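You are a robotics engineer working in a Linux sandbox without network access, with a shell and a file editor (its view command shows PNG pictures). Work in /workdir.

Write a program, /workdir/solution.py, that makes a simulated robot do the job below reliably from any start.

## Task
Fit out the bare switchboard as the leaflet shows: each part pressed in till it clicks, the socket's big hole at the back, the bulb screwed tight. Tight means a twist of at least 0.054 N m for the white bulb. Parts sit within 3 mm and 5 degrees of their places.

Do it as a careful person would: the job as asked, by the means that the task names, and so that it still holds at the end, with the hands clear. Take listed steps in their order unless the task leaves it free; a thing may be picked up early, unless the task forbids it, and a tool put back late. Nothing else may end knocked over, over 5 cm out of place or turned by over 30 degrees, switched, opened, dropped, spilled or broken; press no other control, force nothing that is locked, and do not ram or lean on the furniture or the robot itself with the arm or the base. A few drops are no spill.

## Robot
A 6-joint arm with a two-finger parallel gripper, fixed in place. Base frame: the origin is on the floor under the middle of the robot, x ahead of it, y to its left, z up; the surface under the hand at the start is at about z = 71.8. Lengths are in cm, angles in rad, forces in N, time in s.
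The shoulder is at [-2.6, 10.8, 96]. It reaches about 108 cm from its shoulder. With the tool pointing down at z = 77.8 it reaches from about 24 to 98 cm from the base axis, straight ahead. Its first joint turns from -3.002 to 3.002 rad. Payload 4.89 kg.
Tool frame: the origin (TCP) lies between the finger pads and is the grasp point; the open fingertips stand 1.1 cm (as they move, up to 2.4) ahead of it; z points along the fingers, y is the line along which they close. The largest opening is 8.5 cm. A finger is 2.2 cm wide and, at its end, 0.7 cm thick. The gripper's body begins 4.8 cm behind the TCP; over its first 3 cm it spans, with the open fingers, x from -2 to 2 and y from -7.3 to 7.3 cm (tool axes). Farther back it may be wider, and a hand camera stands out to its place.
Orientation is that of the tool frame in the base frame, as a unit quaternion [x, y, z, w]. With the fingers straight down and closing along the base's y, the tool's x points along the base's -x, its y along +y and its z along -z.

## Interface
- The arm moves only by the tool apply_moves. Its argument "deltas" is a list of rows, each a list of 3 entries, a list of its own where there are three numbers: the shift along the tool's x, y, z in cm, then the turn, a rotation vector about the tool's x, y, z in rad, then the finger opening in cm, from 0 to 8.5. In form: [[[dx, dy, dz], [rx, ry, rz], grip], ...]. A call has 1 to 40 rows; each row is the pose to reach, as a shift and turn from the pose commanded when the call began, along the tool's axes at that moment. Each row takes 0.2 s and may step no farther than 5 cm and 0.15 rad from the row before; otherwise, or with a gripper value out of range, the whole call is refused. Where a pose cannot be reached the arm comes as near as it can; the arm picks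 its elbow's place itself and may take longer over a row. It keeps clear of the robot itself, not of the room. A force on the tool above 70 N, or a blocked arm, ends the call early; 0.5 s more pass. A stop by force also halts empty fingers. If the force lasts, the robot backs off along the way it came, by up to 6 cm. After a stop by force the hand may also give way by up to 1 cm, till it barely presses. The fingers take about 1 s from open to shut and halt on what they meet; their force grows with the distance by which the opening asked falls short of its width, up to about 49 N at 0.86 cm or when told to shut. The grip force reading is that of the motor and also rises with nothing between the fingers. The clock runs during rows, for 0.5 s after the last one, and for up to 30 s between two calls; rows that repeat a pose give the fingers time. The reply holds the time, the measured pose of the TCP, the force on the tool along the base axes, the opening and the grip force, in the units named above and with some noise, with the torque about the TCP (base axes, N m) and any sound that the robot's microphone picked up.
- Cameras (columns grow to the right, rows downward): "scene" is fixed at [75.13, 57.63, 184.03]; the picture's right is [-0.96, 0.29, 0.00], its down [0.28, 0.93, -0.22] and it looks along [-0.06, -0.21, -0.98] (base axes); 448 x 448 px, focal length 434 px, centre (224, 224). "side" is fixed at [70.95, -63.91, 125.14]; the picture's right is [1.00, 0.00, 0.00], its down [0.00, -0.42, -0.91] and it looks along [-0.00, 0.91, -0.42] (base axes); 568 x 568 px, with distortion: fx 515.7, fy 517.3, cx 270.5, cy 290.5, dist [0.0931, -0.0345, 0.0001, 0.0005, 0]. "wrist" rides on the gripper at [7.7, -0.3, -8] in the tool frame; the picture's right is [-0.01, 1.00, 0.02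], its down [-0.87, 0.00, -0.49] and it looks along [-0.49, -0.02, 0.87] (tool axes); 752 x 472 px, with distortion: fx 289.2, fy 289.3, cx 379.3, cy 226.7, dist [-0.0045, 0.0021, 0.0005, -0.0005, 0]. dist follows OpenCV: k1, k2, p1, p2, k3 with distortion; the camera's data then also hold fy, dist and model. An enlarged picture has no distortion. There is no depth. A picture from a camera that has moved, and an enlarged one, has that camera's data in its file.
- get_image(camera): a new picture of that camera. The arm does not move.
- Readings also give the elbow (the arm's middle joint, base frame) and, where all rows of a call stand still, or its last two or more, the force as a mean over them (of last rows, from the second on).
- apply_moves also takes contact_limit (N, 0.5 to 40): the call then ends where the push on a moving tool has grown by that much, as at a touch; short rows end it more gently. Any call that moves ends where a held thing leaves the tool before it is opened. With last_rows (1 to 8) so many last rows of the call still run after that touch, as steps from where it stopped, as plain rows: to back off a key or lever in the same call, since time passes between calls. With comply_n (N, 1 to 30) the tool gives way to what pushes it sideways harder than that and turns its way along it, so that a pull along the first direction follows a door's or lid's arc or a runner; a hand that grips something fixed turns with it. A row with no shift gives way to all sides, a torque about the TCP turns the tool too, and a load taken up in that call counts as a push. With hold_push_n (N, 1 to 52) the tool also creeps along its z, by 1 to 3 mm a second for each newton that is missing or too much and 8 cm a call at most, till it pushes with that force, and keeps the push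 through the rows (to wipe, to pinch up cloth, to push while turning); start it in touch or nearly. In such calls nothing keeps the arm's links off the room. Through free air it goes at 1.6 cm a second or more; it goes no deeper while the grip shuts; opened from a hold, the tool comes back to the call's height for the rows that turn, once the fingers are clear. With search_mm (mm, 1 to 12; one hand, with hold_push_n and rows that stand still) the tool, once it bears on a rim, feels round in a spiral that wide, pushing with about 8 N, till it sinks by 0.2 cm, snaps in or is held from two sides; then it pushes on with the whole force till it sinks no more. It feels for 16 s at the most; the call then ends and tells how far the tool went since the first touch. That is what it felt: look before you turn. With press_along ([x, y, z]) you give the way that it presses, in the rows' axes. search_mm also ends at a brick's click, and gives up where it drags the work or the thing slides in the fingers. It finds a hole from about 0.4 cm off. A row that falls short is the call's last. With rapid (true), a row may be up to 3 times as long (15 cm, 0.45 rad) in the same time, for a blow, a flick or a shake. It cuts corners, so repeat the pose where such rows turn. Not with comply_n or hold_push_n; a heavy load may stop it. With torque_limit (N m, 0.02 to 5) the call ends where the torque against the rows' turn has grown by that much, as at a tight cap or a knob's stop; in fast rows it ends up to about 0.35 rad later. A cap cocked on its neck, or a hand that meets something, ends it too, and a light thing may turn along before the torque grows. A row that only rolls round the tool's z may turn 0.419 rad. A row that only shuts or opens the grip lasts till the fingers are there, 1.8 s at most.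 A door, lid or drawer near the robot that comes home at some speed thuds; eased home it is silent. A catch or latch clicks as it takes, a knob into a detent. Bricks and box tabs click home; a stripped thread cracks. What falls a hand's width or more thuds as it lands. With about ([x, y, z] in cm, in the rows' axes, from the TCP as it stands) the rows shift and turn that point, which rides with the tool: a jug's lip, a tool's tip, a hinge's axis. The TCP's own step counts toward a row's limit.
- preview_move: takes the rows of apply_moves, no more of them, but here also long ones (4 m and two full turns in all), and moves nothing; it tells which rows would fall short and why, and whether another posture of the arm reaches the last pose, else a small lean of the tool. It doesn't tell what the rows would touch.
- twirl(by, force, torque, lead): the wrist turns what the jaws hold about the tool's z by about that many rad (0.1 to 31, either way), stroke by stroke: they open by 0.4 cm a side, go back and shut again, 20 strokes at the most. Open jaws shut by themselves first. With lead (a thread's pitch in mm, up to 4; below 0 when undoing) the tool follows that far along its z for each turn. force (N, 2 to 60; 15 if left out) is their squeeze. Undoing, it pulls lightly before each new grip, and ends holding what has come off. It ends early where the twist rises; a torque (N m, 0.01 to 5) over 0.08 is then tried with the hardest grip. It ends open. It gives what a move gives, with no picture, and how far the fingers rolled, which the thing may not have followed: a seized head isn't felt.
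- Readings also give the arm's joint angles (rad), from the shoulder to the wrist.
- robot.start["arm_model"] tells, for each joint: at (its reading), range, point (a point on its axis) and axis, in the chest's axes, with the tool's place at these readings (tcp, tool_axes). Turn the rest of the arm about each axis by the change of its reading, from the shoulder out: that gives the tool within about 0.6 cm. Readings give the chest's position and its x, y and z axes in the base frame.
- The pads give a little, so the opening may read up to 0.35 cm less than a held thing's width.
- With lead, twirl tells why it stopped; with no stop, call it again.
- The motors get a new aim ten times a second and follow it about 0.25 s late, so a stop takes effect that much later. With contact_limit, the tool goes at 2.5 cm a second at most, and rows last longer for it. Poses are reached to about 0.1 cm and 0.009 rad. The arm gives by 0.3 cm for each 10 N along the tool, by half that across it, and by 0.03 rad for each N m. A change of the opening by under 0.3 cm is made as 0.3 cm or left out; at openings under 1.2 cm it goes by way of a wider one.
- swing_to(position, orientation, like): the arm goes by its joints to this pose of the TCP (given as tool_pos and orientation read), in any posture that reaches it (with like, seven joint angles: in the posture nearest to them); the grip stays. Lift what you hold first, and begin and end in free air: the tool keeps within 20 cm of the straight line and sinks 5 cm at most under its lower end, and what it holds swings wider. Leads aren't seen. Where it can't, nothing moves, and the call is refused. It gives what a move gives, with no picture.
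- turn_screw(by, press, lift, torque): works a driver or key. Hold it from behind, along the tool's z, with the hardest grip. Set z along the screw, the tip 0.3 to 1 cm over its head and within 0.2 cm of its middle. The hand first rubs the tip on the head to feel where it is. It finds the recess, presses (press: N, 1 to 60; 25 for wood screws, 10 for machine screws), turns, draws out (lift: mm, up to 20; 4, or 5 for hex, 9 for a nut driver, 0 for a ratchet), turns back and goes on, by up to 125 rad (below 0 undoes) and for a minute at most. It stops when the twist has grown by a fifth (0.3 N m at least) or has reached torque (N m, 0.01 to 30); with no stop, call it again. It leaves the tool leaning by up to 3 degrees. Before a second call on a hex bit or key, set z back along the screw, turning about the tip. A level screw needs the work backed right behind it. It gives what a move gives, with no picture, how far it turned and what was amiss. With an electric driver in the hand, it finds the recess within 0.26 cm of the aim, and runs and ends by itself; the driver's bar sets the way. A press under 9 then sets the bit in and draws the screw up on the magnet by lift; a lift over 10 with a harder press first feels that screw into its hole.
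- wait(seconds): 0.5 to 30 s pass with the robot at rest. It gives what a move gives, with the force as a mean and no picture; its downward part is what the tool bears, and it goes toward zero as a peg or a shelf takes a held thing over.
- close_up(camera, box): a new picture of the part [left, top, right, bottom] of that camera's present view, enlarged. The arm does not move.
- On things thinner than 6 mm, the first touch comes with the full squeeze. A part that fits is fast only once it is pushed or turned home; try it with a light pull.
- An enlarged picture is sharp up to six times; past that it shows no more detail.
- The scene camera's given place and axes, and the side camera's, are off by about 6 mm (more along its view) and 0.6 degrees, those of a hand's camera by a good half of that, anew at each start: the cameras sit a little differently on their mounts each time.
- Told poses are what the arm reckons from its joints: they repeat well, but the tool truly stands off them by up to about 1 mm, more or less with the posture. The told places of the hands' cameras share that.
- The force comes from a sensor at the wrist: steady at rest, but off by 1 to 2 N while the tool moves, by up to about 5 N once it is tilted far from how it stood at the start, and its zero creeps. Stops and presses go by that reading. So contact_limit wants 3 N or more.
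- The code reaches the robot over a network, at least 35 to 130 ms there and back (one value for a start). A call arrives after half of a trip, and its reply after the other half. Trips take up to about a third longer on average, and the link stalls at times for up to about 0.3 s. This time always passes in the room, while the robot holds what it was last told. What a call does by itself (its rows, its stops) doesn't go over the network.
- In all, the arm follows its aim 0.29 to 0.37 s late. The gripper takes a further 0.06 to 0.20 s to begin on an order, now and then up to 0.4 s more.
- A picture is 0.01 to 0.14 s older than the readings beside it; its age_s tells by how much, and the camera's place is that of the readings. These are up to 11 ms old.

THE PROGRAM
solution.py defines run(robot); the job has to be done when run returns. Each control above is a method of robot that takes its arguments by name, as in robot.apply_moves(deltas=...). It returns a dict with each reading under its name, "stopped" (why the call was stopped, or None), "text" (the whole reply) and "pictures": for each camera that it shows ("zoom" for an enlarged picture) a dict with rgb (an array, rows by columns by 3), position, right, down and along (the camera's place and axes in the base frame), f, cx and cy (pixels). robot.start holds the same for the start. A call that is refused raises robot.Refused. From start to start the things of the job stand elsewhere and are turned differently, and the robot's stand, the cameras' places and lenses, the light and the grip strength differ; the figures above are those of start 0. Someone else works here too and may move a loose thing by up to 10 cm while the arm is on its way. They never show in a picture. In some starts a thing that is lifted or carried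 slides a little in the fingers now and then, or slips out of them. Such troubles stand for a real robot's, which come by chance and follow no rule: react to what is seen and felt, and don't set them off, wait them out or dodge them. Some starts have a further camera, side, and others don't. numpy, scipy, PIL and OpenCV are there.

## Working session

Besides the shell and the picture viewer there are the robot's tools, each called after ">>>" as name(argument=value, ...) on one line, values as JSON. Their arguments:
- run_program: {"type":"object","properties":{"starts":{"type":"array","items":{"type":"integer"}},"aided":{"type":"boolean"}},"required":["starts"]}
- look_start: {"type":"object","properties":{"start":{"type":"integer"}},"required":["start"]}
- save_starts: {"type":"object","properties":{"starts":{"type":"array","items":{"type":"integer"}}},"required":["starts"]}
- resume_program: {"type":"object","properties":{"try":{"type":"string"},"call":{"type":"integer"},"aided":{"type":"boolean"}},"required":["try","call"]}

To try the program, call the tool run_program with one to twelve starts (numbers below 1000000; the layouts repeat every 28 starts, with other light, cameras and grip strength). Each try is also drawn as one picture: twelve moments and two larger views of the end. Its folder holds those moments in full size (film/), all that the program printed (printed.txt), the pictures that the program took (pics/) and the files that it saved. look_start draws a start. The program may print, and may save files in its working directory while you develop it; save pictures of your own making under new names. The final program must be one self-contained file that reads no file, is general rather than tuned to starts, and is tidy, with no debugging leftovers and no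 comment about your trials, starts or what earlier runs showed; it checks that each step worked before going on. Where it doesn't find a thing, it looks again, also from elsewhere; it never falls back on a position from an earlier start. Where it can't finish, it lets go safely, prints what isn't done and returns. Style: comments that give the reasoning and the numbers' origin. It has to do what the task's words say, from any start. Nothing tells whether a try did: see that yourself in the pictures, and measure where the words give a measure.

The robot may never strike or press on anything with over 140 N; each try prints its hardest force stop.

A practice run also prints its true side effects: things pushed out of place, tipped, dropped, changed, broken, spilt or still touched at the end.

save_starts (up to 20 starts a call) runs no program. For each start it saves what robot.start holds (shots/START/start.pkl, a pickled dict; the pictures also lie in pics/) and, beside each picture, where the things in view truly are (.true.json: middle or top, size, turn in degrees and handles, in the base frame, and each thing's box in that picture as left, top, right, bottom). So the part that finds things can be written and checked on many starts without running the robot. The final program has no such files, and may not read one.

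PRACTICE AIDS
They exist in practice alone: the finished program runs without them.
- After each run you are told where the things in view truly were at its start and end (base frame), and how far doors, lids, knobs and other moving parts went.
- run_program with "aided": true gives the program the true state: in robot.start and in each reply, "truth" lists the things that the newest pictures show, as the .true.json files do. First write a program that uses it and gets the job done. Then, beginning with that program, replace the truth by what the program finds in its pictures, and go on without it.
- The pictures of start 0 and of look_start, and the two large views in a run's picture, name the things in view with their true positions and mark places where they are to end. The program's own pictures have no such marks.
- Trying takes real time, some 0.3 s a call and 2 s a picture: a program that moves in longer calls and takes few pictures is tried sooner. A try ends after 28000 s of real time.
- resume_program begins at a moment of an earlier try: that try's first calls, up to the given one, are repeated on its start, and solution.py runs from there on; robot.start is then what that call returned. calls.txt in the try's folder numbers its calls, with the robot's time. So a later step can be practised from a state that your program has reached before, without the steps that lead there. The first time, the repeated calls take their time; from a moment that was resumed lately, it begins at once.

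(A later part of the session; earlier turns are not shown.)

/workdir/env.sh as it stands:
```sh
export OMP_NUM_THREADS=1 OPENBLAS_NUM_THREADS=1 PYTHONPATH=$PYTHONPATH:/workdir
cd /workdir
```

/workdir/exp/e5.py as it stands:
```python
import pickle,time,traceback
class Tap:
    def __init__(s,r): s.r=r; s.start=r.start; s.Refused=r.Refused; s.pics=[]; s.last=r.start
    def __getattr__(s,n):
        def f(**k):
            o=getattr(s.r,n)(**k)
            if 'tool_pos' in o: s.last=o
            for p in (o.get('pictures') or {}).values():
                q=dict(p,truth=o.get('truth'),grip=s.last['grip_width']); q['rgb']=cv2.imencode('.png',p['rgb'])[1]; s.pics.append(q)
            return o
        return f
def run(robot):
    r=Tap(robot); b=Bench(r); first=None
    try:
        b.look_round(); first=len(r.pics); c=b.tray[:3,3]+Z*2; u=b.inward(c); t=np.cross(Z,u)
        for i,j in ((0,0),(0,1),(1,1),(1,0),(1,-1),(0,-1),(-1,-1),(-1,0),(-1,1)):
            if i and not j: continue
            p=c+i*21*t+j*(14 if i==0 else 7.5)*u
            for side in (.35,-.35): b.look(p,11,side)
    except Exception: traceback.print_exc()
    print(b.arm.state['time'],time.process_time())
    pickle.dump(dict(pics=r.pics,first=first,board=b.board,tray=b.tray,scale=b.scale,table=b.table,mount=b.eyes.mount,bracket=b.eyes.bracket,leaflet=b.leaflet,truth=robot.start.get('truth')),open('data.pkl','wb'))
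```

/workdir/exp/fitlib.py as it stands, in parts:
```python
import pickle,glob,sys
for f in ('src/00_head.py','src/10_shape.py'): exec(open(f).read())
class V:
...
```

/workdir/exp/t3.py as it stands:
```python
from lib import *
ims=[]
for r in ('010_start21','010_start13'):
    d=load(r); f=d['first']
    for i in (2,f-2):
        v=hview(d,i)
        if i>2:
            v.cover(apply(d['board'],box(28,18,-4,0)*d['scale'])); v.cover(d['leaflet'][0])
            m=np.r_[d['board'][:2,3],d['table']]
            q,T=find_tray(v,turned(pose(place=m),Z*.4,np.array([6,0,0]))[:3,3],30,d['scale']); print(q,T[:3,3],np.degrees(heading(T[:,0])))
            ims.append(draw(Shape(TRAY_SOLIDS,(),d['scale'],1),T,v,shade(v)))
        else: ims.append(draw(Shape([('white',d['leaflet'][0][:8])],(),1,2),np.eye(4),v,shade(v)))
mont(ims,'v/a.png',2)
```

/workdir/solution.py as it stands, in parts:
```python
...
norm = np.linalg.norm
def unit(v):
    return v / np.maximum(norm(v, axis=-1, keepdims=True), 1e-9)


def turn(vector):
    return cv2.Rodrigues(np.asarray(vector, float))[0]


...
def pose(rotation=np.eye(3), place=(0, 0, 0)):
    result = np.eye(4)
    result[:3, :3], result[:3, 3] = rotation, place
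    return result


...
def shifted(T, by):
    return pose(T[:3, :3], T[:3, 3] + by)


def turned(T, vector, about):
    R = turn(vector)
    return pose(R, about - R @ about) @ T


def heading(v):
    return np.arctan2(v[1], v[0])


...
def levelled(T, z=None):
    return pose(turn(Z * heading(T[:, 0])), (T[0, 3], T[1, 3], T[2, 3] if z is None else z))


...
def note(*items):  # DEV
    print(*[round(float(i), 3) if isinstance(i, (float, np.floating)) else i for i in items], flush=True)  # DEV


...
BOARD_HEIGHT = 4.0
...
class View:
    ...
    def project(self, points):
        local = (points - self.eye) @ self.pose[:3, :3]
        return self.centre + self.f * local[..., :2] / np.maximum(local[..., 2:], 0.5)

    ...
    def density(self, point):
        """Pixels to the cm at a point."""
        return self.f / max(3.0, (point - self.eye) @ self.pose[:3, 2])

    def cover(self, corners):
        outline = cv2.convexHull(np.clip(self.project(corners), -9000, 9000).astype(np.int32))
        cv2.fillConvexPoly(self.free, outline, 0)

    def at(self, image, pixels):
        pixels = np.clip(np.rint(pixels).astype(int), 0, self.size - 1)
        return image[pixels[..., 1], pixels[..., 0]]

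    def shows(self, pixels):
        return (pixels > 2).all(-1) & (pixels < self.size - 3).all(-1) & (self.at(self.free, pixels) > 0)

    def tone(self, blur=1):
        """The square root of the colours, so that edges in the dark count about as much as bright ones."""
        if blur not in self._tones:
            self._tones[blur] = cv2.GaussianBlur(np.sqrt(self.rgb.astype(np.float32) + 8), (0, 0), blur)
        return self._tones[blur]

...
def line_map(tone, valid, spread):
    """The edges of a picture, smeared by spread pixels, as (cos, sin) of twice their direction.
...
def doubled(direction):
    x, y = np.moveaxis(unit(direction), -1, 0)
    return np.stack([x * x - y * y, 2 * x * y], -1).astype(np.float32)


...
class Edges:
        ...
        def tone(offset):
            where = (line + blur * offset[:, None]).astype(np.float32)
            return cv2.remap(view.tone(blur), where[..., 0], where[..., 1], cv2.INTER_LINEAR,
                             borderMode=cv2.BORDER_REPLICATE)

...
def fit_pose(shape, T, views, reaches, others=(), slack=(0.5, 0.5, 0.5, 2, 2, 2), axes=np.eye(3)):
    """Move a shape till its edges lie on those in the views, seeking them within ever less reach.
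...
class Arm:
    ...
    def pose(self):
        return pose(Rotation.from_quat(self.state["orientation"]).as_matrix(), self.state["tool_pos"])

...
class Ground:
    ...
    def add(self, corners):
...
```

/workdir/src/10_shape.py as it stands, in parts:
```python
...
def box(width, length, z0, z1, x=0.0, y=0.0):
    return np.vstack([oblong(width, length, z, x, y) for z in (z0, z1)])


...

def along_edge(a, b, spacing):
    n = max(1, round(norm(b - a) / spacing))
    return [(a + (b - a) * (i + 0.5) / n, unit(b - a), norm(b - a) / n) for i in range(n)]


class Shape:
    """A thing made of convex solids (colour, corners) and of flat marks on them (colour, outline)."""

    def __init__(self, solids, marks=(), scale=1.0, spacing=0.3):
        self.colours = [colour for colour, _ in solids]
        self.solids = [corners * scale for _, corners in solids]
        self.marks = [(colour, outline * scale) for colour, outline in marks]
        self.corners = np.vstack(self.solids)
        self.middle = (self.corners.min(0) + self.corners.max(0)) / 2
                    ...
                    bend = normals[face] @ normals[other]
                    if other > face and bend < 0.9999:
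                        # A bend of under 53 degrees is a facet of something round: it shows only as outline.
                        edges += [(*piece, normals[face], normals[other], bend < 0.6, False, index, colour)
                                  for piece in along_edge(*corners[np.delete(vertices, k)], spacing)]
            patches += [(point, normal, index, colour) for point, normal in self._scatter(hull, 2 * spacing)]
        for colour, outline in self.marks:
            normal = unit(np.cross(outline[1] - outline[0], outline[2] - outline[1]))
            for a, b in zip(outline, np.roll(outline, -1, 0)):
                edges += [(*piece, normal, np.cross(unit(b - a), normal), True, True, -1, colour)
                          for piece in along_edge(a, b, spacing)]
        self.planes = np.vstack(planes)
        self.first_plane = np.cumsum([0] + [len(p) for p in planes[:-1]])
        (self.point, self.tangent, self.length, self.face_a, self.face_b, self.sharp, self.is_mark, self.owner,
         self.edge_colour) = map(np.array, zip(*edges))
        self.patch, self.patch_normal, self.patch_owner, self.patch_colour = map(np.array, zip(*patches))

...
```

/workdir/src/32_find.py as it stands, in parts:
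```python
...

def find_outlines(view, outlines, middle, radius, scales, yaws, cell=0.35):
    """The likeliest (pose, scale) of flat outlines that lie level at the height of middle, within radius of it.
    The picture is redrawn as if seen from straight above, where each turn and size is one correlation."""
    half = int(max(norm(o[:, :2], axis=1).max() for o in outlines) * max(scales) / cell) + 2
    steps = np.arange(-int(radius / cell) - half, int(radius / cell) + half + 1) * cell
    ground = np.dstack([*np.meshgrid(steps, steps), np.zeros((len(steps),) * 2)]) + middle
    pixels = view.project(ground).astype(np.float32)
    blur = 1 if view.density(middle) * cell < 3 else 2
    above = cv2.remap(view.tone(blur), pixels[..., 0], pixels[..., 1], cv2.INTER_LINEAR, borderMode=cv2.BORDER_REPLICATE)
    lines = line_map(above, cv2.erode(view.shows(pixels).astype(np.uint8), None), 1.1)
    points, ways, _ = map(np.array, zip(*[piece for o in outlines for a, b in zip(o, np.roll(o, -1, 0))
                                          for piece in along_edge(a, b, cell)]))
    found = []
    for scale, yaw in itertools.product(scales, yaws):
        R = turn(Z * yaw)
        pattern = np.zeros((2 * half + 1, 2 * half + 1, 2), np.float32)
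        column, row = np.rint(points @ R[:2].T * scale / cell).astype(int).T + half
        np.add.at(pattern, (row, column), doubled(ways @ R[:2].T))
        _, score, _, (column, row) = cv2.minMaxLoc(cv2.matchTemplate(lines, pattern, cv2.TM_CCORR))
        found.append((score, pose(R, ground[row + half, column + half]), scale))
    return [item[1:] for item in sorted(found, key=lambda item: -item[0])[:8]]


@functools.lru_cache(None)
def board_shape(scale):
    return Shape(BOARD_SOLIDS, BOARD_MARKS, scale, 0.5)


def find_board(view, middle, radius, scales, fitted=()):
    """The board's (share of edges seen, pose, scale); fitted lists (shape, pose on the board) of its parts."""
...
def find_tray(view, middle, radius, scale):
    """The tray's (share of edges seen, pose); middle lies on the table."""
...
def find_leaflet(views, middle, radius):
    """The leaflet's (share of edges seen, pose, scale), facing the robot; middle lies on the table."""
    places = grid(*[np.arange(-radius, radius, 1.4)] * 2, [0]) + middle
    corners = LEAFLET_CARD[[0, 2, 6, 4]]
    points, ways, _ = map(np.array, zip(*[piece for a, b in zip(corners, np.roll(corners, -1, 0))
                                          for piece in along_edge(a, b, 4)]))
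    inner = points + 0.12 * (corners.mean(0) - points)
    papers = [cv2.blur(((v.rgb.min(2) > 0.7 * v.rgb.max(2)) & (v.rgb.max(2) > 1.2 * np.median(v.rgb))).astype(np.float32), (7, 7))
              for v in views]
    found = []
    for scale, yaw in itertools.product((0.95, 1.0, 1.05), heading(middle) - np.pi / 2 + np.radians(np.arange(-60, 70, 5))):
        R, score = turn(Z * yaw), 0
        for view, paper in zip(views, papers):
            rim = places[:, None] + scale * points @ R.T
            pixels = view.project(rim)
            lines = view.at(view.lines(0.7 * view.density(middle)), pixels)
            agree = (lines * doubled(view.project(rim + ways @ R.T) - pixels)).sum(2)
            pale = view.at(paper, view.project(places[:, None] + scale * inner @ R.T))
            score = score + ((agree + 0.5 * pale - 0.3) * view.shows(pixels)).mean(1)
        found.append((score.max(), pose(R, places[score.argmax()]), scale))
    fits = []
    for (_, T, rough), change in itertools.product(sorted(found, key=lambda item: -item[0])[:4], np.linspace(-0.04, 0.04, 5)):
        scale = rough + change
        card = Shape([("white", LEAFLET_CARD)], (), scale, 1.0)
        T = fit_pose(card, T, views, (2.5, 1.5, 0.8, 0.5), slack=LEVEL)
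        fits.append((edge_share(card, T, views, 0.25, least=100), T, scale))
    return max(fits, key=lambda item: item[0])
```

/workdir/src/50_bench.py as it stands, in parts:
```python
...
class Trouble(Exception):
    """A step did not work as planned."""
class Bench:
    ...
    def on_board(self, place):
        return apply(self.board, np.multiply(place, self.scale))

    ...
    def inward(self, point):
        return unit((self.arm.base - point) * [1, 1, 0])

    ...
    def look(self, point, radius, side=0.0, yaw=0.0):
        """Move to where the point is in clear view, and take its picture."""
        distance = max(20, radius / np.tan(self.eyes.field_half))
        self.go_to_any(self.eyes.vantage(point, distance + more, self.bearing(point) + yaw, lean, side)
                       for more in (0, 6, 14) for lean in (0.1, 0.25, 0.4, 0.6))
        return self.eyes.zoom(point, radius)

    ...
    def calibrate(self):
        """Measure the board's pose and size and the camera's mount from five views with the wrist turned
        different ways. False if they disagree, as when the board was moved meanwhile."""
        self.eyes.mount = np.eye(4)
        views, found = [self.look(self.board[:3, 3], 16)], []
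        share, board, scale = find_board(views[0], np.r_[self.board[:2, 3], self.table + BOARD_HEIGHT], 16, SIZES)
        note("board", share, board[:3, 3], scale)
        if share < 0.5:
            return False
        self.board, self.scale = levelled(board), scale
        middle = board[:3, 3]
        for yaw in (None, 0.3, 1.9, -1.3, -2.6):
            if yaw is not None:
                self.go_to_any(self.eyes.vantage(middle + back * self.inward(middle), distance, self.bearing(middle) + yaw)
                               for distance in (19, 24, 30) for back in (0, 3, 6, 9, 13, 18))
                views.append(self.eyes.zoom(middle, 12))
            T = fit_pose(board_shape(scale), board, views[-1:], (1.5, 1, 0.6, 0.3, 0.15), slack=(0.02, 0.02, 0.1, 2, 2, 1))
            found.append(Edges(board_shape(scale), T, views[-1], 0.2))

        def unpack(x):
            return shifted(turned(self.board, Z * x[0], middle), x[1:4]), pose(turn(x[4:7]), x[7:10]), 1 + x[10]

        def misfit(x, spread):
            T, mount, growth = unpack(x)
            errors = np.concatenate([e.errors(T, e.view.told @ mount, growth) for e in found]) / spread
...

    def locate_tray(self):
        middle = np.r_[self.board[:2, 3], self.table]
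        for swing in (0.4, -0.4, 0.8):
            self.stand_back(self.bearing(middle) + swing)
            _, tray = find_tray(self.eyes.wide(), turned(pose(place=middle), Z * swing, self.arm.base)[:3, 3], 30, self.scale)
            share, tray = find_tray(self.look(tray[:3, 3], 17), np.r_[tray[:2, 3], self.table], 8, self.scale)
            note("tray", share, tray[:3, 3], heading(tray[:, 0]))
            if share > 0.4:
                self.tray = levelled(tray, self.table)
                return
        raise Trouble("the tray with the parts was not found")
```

View /workdir/v/a.png

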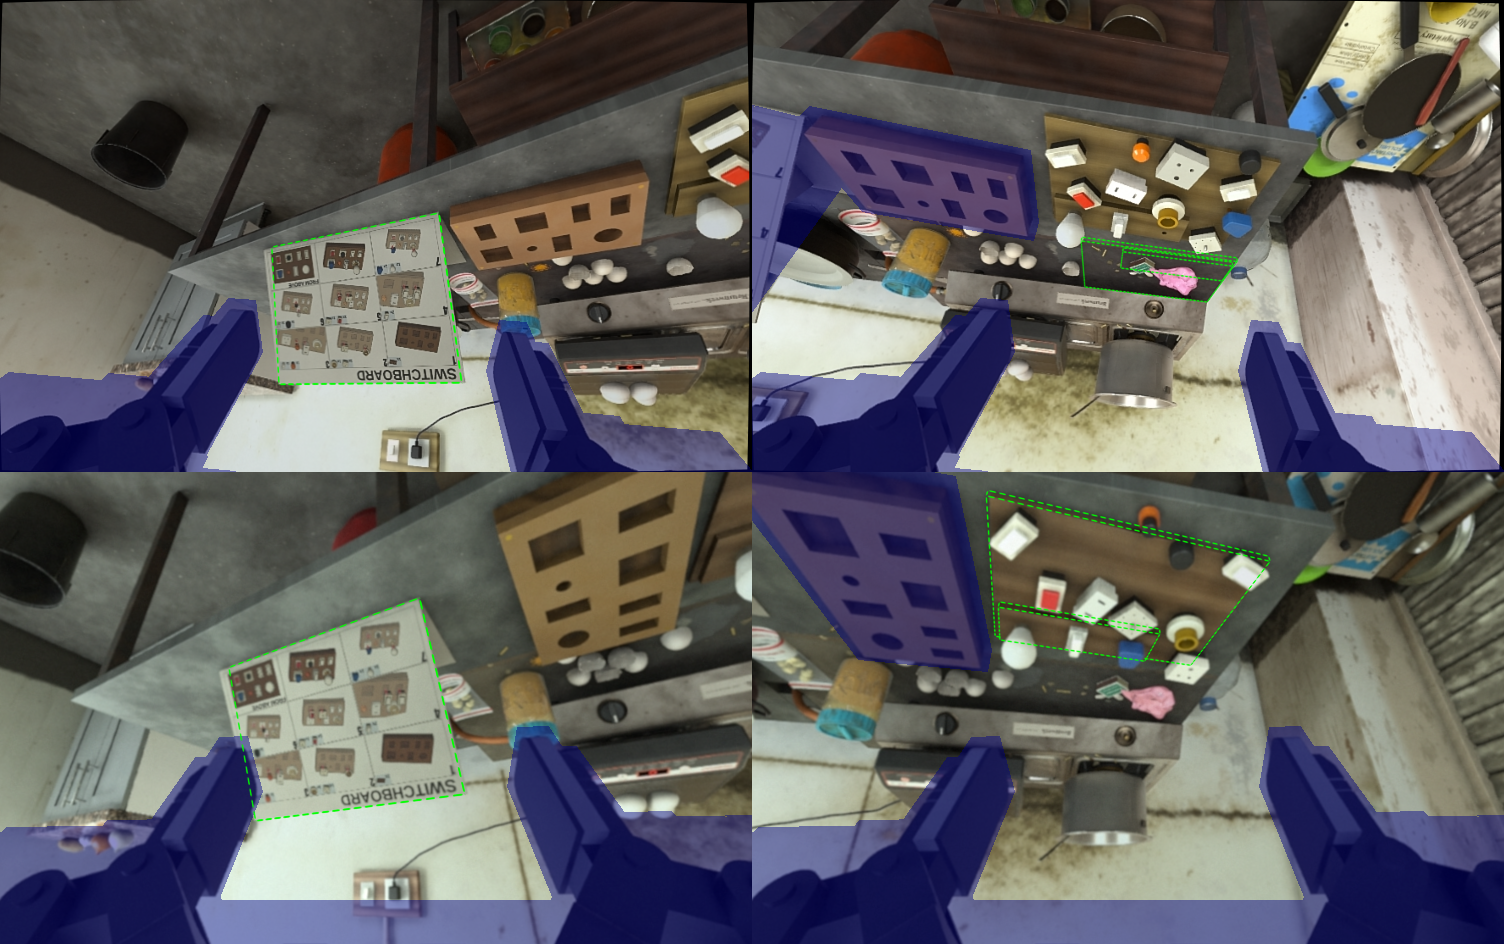

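```bash
. /workdir/env.sh && python3 - <<'E'
p='src/32_find.py'; s=open(p).read()
a=s.index('def find_outlines'); b=s.index('@functools.lru_cache(None)\ndef board_shape')
s=s[:a]+'''def find_outlines(view, outlines, middle, radius, scales, yaws, cell=0.35):
    """The likeliest (pose, scale) of a wooden thing's outlines, level at the height of middle and within radius
    of it. The picture is redrawn as if seen from straight above, where each turn and size is one correlation."""
    half = int((norm(outlines[0][:, :2], axis=1).max() + 1.5) * max(scales) / cell) + 2
    steps = np.arange(-int(radius / cell) - half, int(radius / cell) + half + 1) * cell
    ground = np.dstack([*np.meshgrid(steps, steps), np.zeros((len(steps),) * 2)]) + middle
    pixels = view.project(ground).astype(np.float32)
    blur = 1 if view.density(middle) * cell < 3 else 2
    above = cv2.remap(view.tone(blur), pixels[..., 0], pixels[..., 1], cv2.INTER_LINEAR, borderMode=cv2.BORDER_REPLICATE)
    shown = cv2.erode(view.shows(pixels).astype(np.uint8), None)
    warmth = above[..., 0] / above[..., 2]  # wood is redder than the grey counter, whatever the colour cast
    wood = np.clip((warmth - np.percentile(warmth, 30)) / 0.12, 0, 1) * shown
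    features = np.dstack([line_map(above, shown, 1.1), wood]).astype(np.float32)
    points, ways, _ = map(np.array, zip(*[piece for outline in outlines for piece in along_outline(outline, cell)]))
    rim, rim_ways, _ = map(np.array, zip(*along_outline(outlines[0], cell)))
    found = []
    for scale, yaw in itertools.product(scales, yaws):
        R = turn(Z * yaw)
        pattern = np.zeros((2 * half + 1, 2 * half + 1, 3), np.float32)
        for places, channels, values in ((points, slice(2), doubled(ways @ R[:2].T)),
                                         (rim + 1.2 * np.cross(Z, rim_ways), 2, 1), (rim - 1.2 * np.cross(Z, rim_ways), 2, -0.5)):
            column, row = np.rint(places @ R[:2].T * scale / cell).astype(int).T + half
            np.add.at(pattern, (row, column, channels), values)
        _, score, _, (column, row) = cv2.minMaxLoc(cv2.matchTemplate(features, pattern, cv2.TM_CCORR))
        found.append((score, pose(R, ground[row + half, column + half]), scale))
    return [item[1:] for item in sorted(found, key=lambda item: -item[0])[:8]]


'''+s[b:]
s=s.replace('''zip(*[piece for a, b in zip(corners, np.roll(corners, -1, 0))
                                          for piece in along_edge(a, b, 4)]))''','zip(*along_outline(corners, 4)))')
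s=s.replace("(0.95, 1.0, 1.05), heading","(0.93, 0.97, 1.02, 1.06), heading")
open(p,'w').write(s)
p='src/10_shape.py'; s=open(p).read()
s=s.replace('''class Shape:''','''def along_outline(outline, spacing):
    return [piece for a, b in zip(outline, np.roll(outline, -1, 0)) for piece in along_edge(a, b, spacing)]


class Shape:''')
s=s.replace('''            for a, b in zip(outline, np.roll(outline, -1, 0)):
                edges += [(*piece, normal, np.cross(unit(b - a), normal), True, True, -1, colour)
                          for piece in along_edge(a, b, spacing)]
''','''            edges += [(*piece, normal, np.cross(piece[1], normal), True, True, -1, colour)
                      for piece in along_outline(outline, spacing)]
''').replace('''def along_edge(a, b, spacing):
''','''def along_edge(a, b, spacing):
    """An edge cut into pieces (middle, direction, length)."""
''')
open(p,'w').write(s)
p='src/50_bench.py'; s=open(p).read()
a=s.index('    def locate_tray')
s=s[:a]+'''    def locate_tray(self):
        """Seek the tray on either side of the board, and confirm it in a view of its own."""
        for swing in (0.4, -0.4, 0.7, 0.0):
            tray = turned(pose(place=np.r_[self.board[:2, 3], self.table]), Z * swing, self.arm.base)
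            tray = shifted(tray, 6 * self.inward(tray[:3, 3]))
            for shown, radius in ((20, 24), (15, 8)):
                view = self.look(tray[:3, 3], shown)
                view.cover(self.on_board(box(26.6, 16.6, -3.6, 0)))
                share, tray = find_tray(view, np.r_[tray[:2, 3], self.table], radius, self.scale)
                note("tray", share, tray[:3, 3], heading(tray[:, 0]))
            if share > 0.3:
                self.tray = levelled(tray, self.table)
                return
        raise Trouble("the tray with the parts was not found")


'''
s=s.replace('''        self.board, self.scale = levelled(board), scale
        middle = board[:3, 3]
''','''        # One view can't tell size from distance, so the table's rough height settles both for now.
        eye = views[0].eye
        farther = (eye[2] - self.table) / (eye[2] - board[2, 3] + BOARD_HEIGHT * scale)
        middle, scale = eye + (board[:3, 3] - eye) * farther, round(scale * farther, 3)
        self.board, self.scale = levelled(pose(board[:3, :3], middle)), scale
''').replace("T = fit_pose(board_shape(scale), board, views[-1:]","T = fit_pose(board_shape(scale), self.board, views[-1:]")
open(p,'w').write(s)
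E
python3 exp/t3.py; cat src/*.py exp/e5.py > solution.py
```

```text
0.6801323855976216 [64.92 59.61 71.59] -52.924175123172304
0.613093450639344 [56.31 62.89 71.96] -56.12675251058822
```

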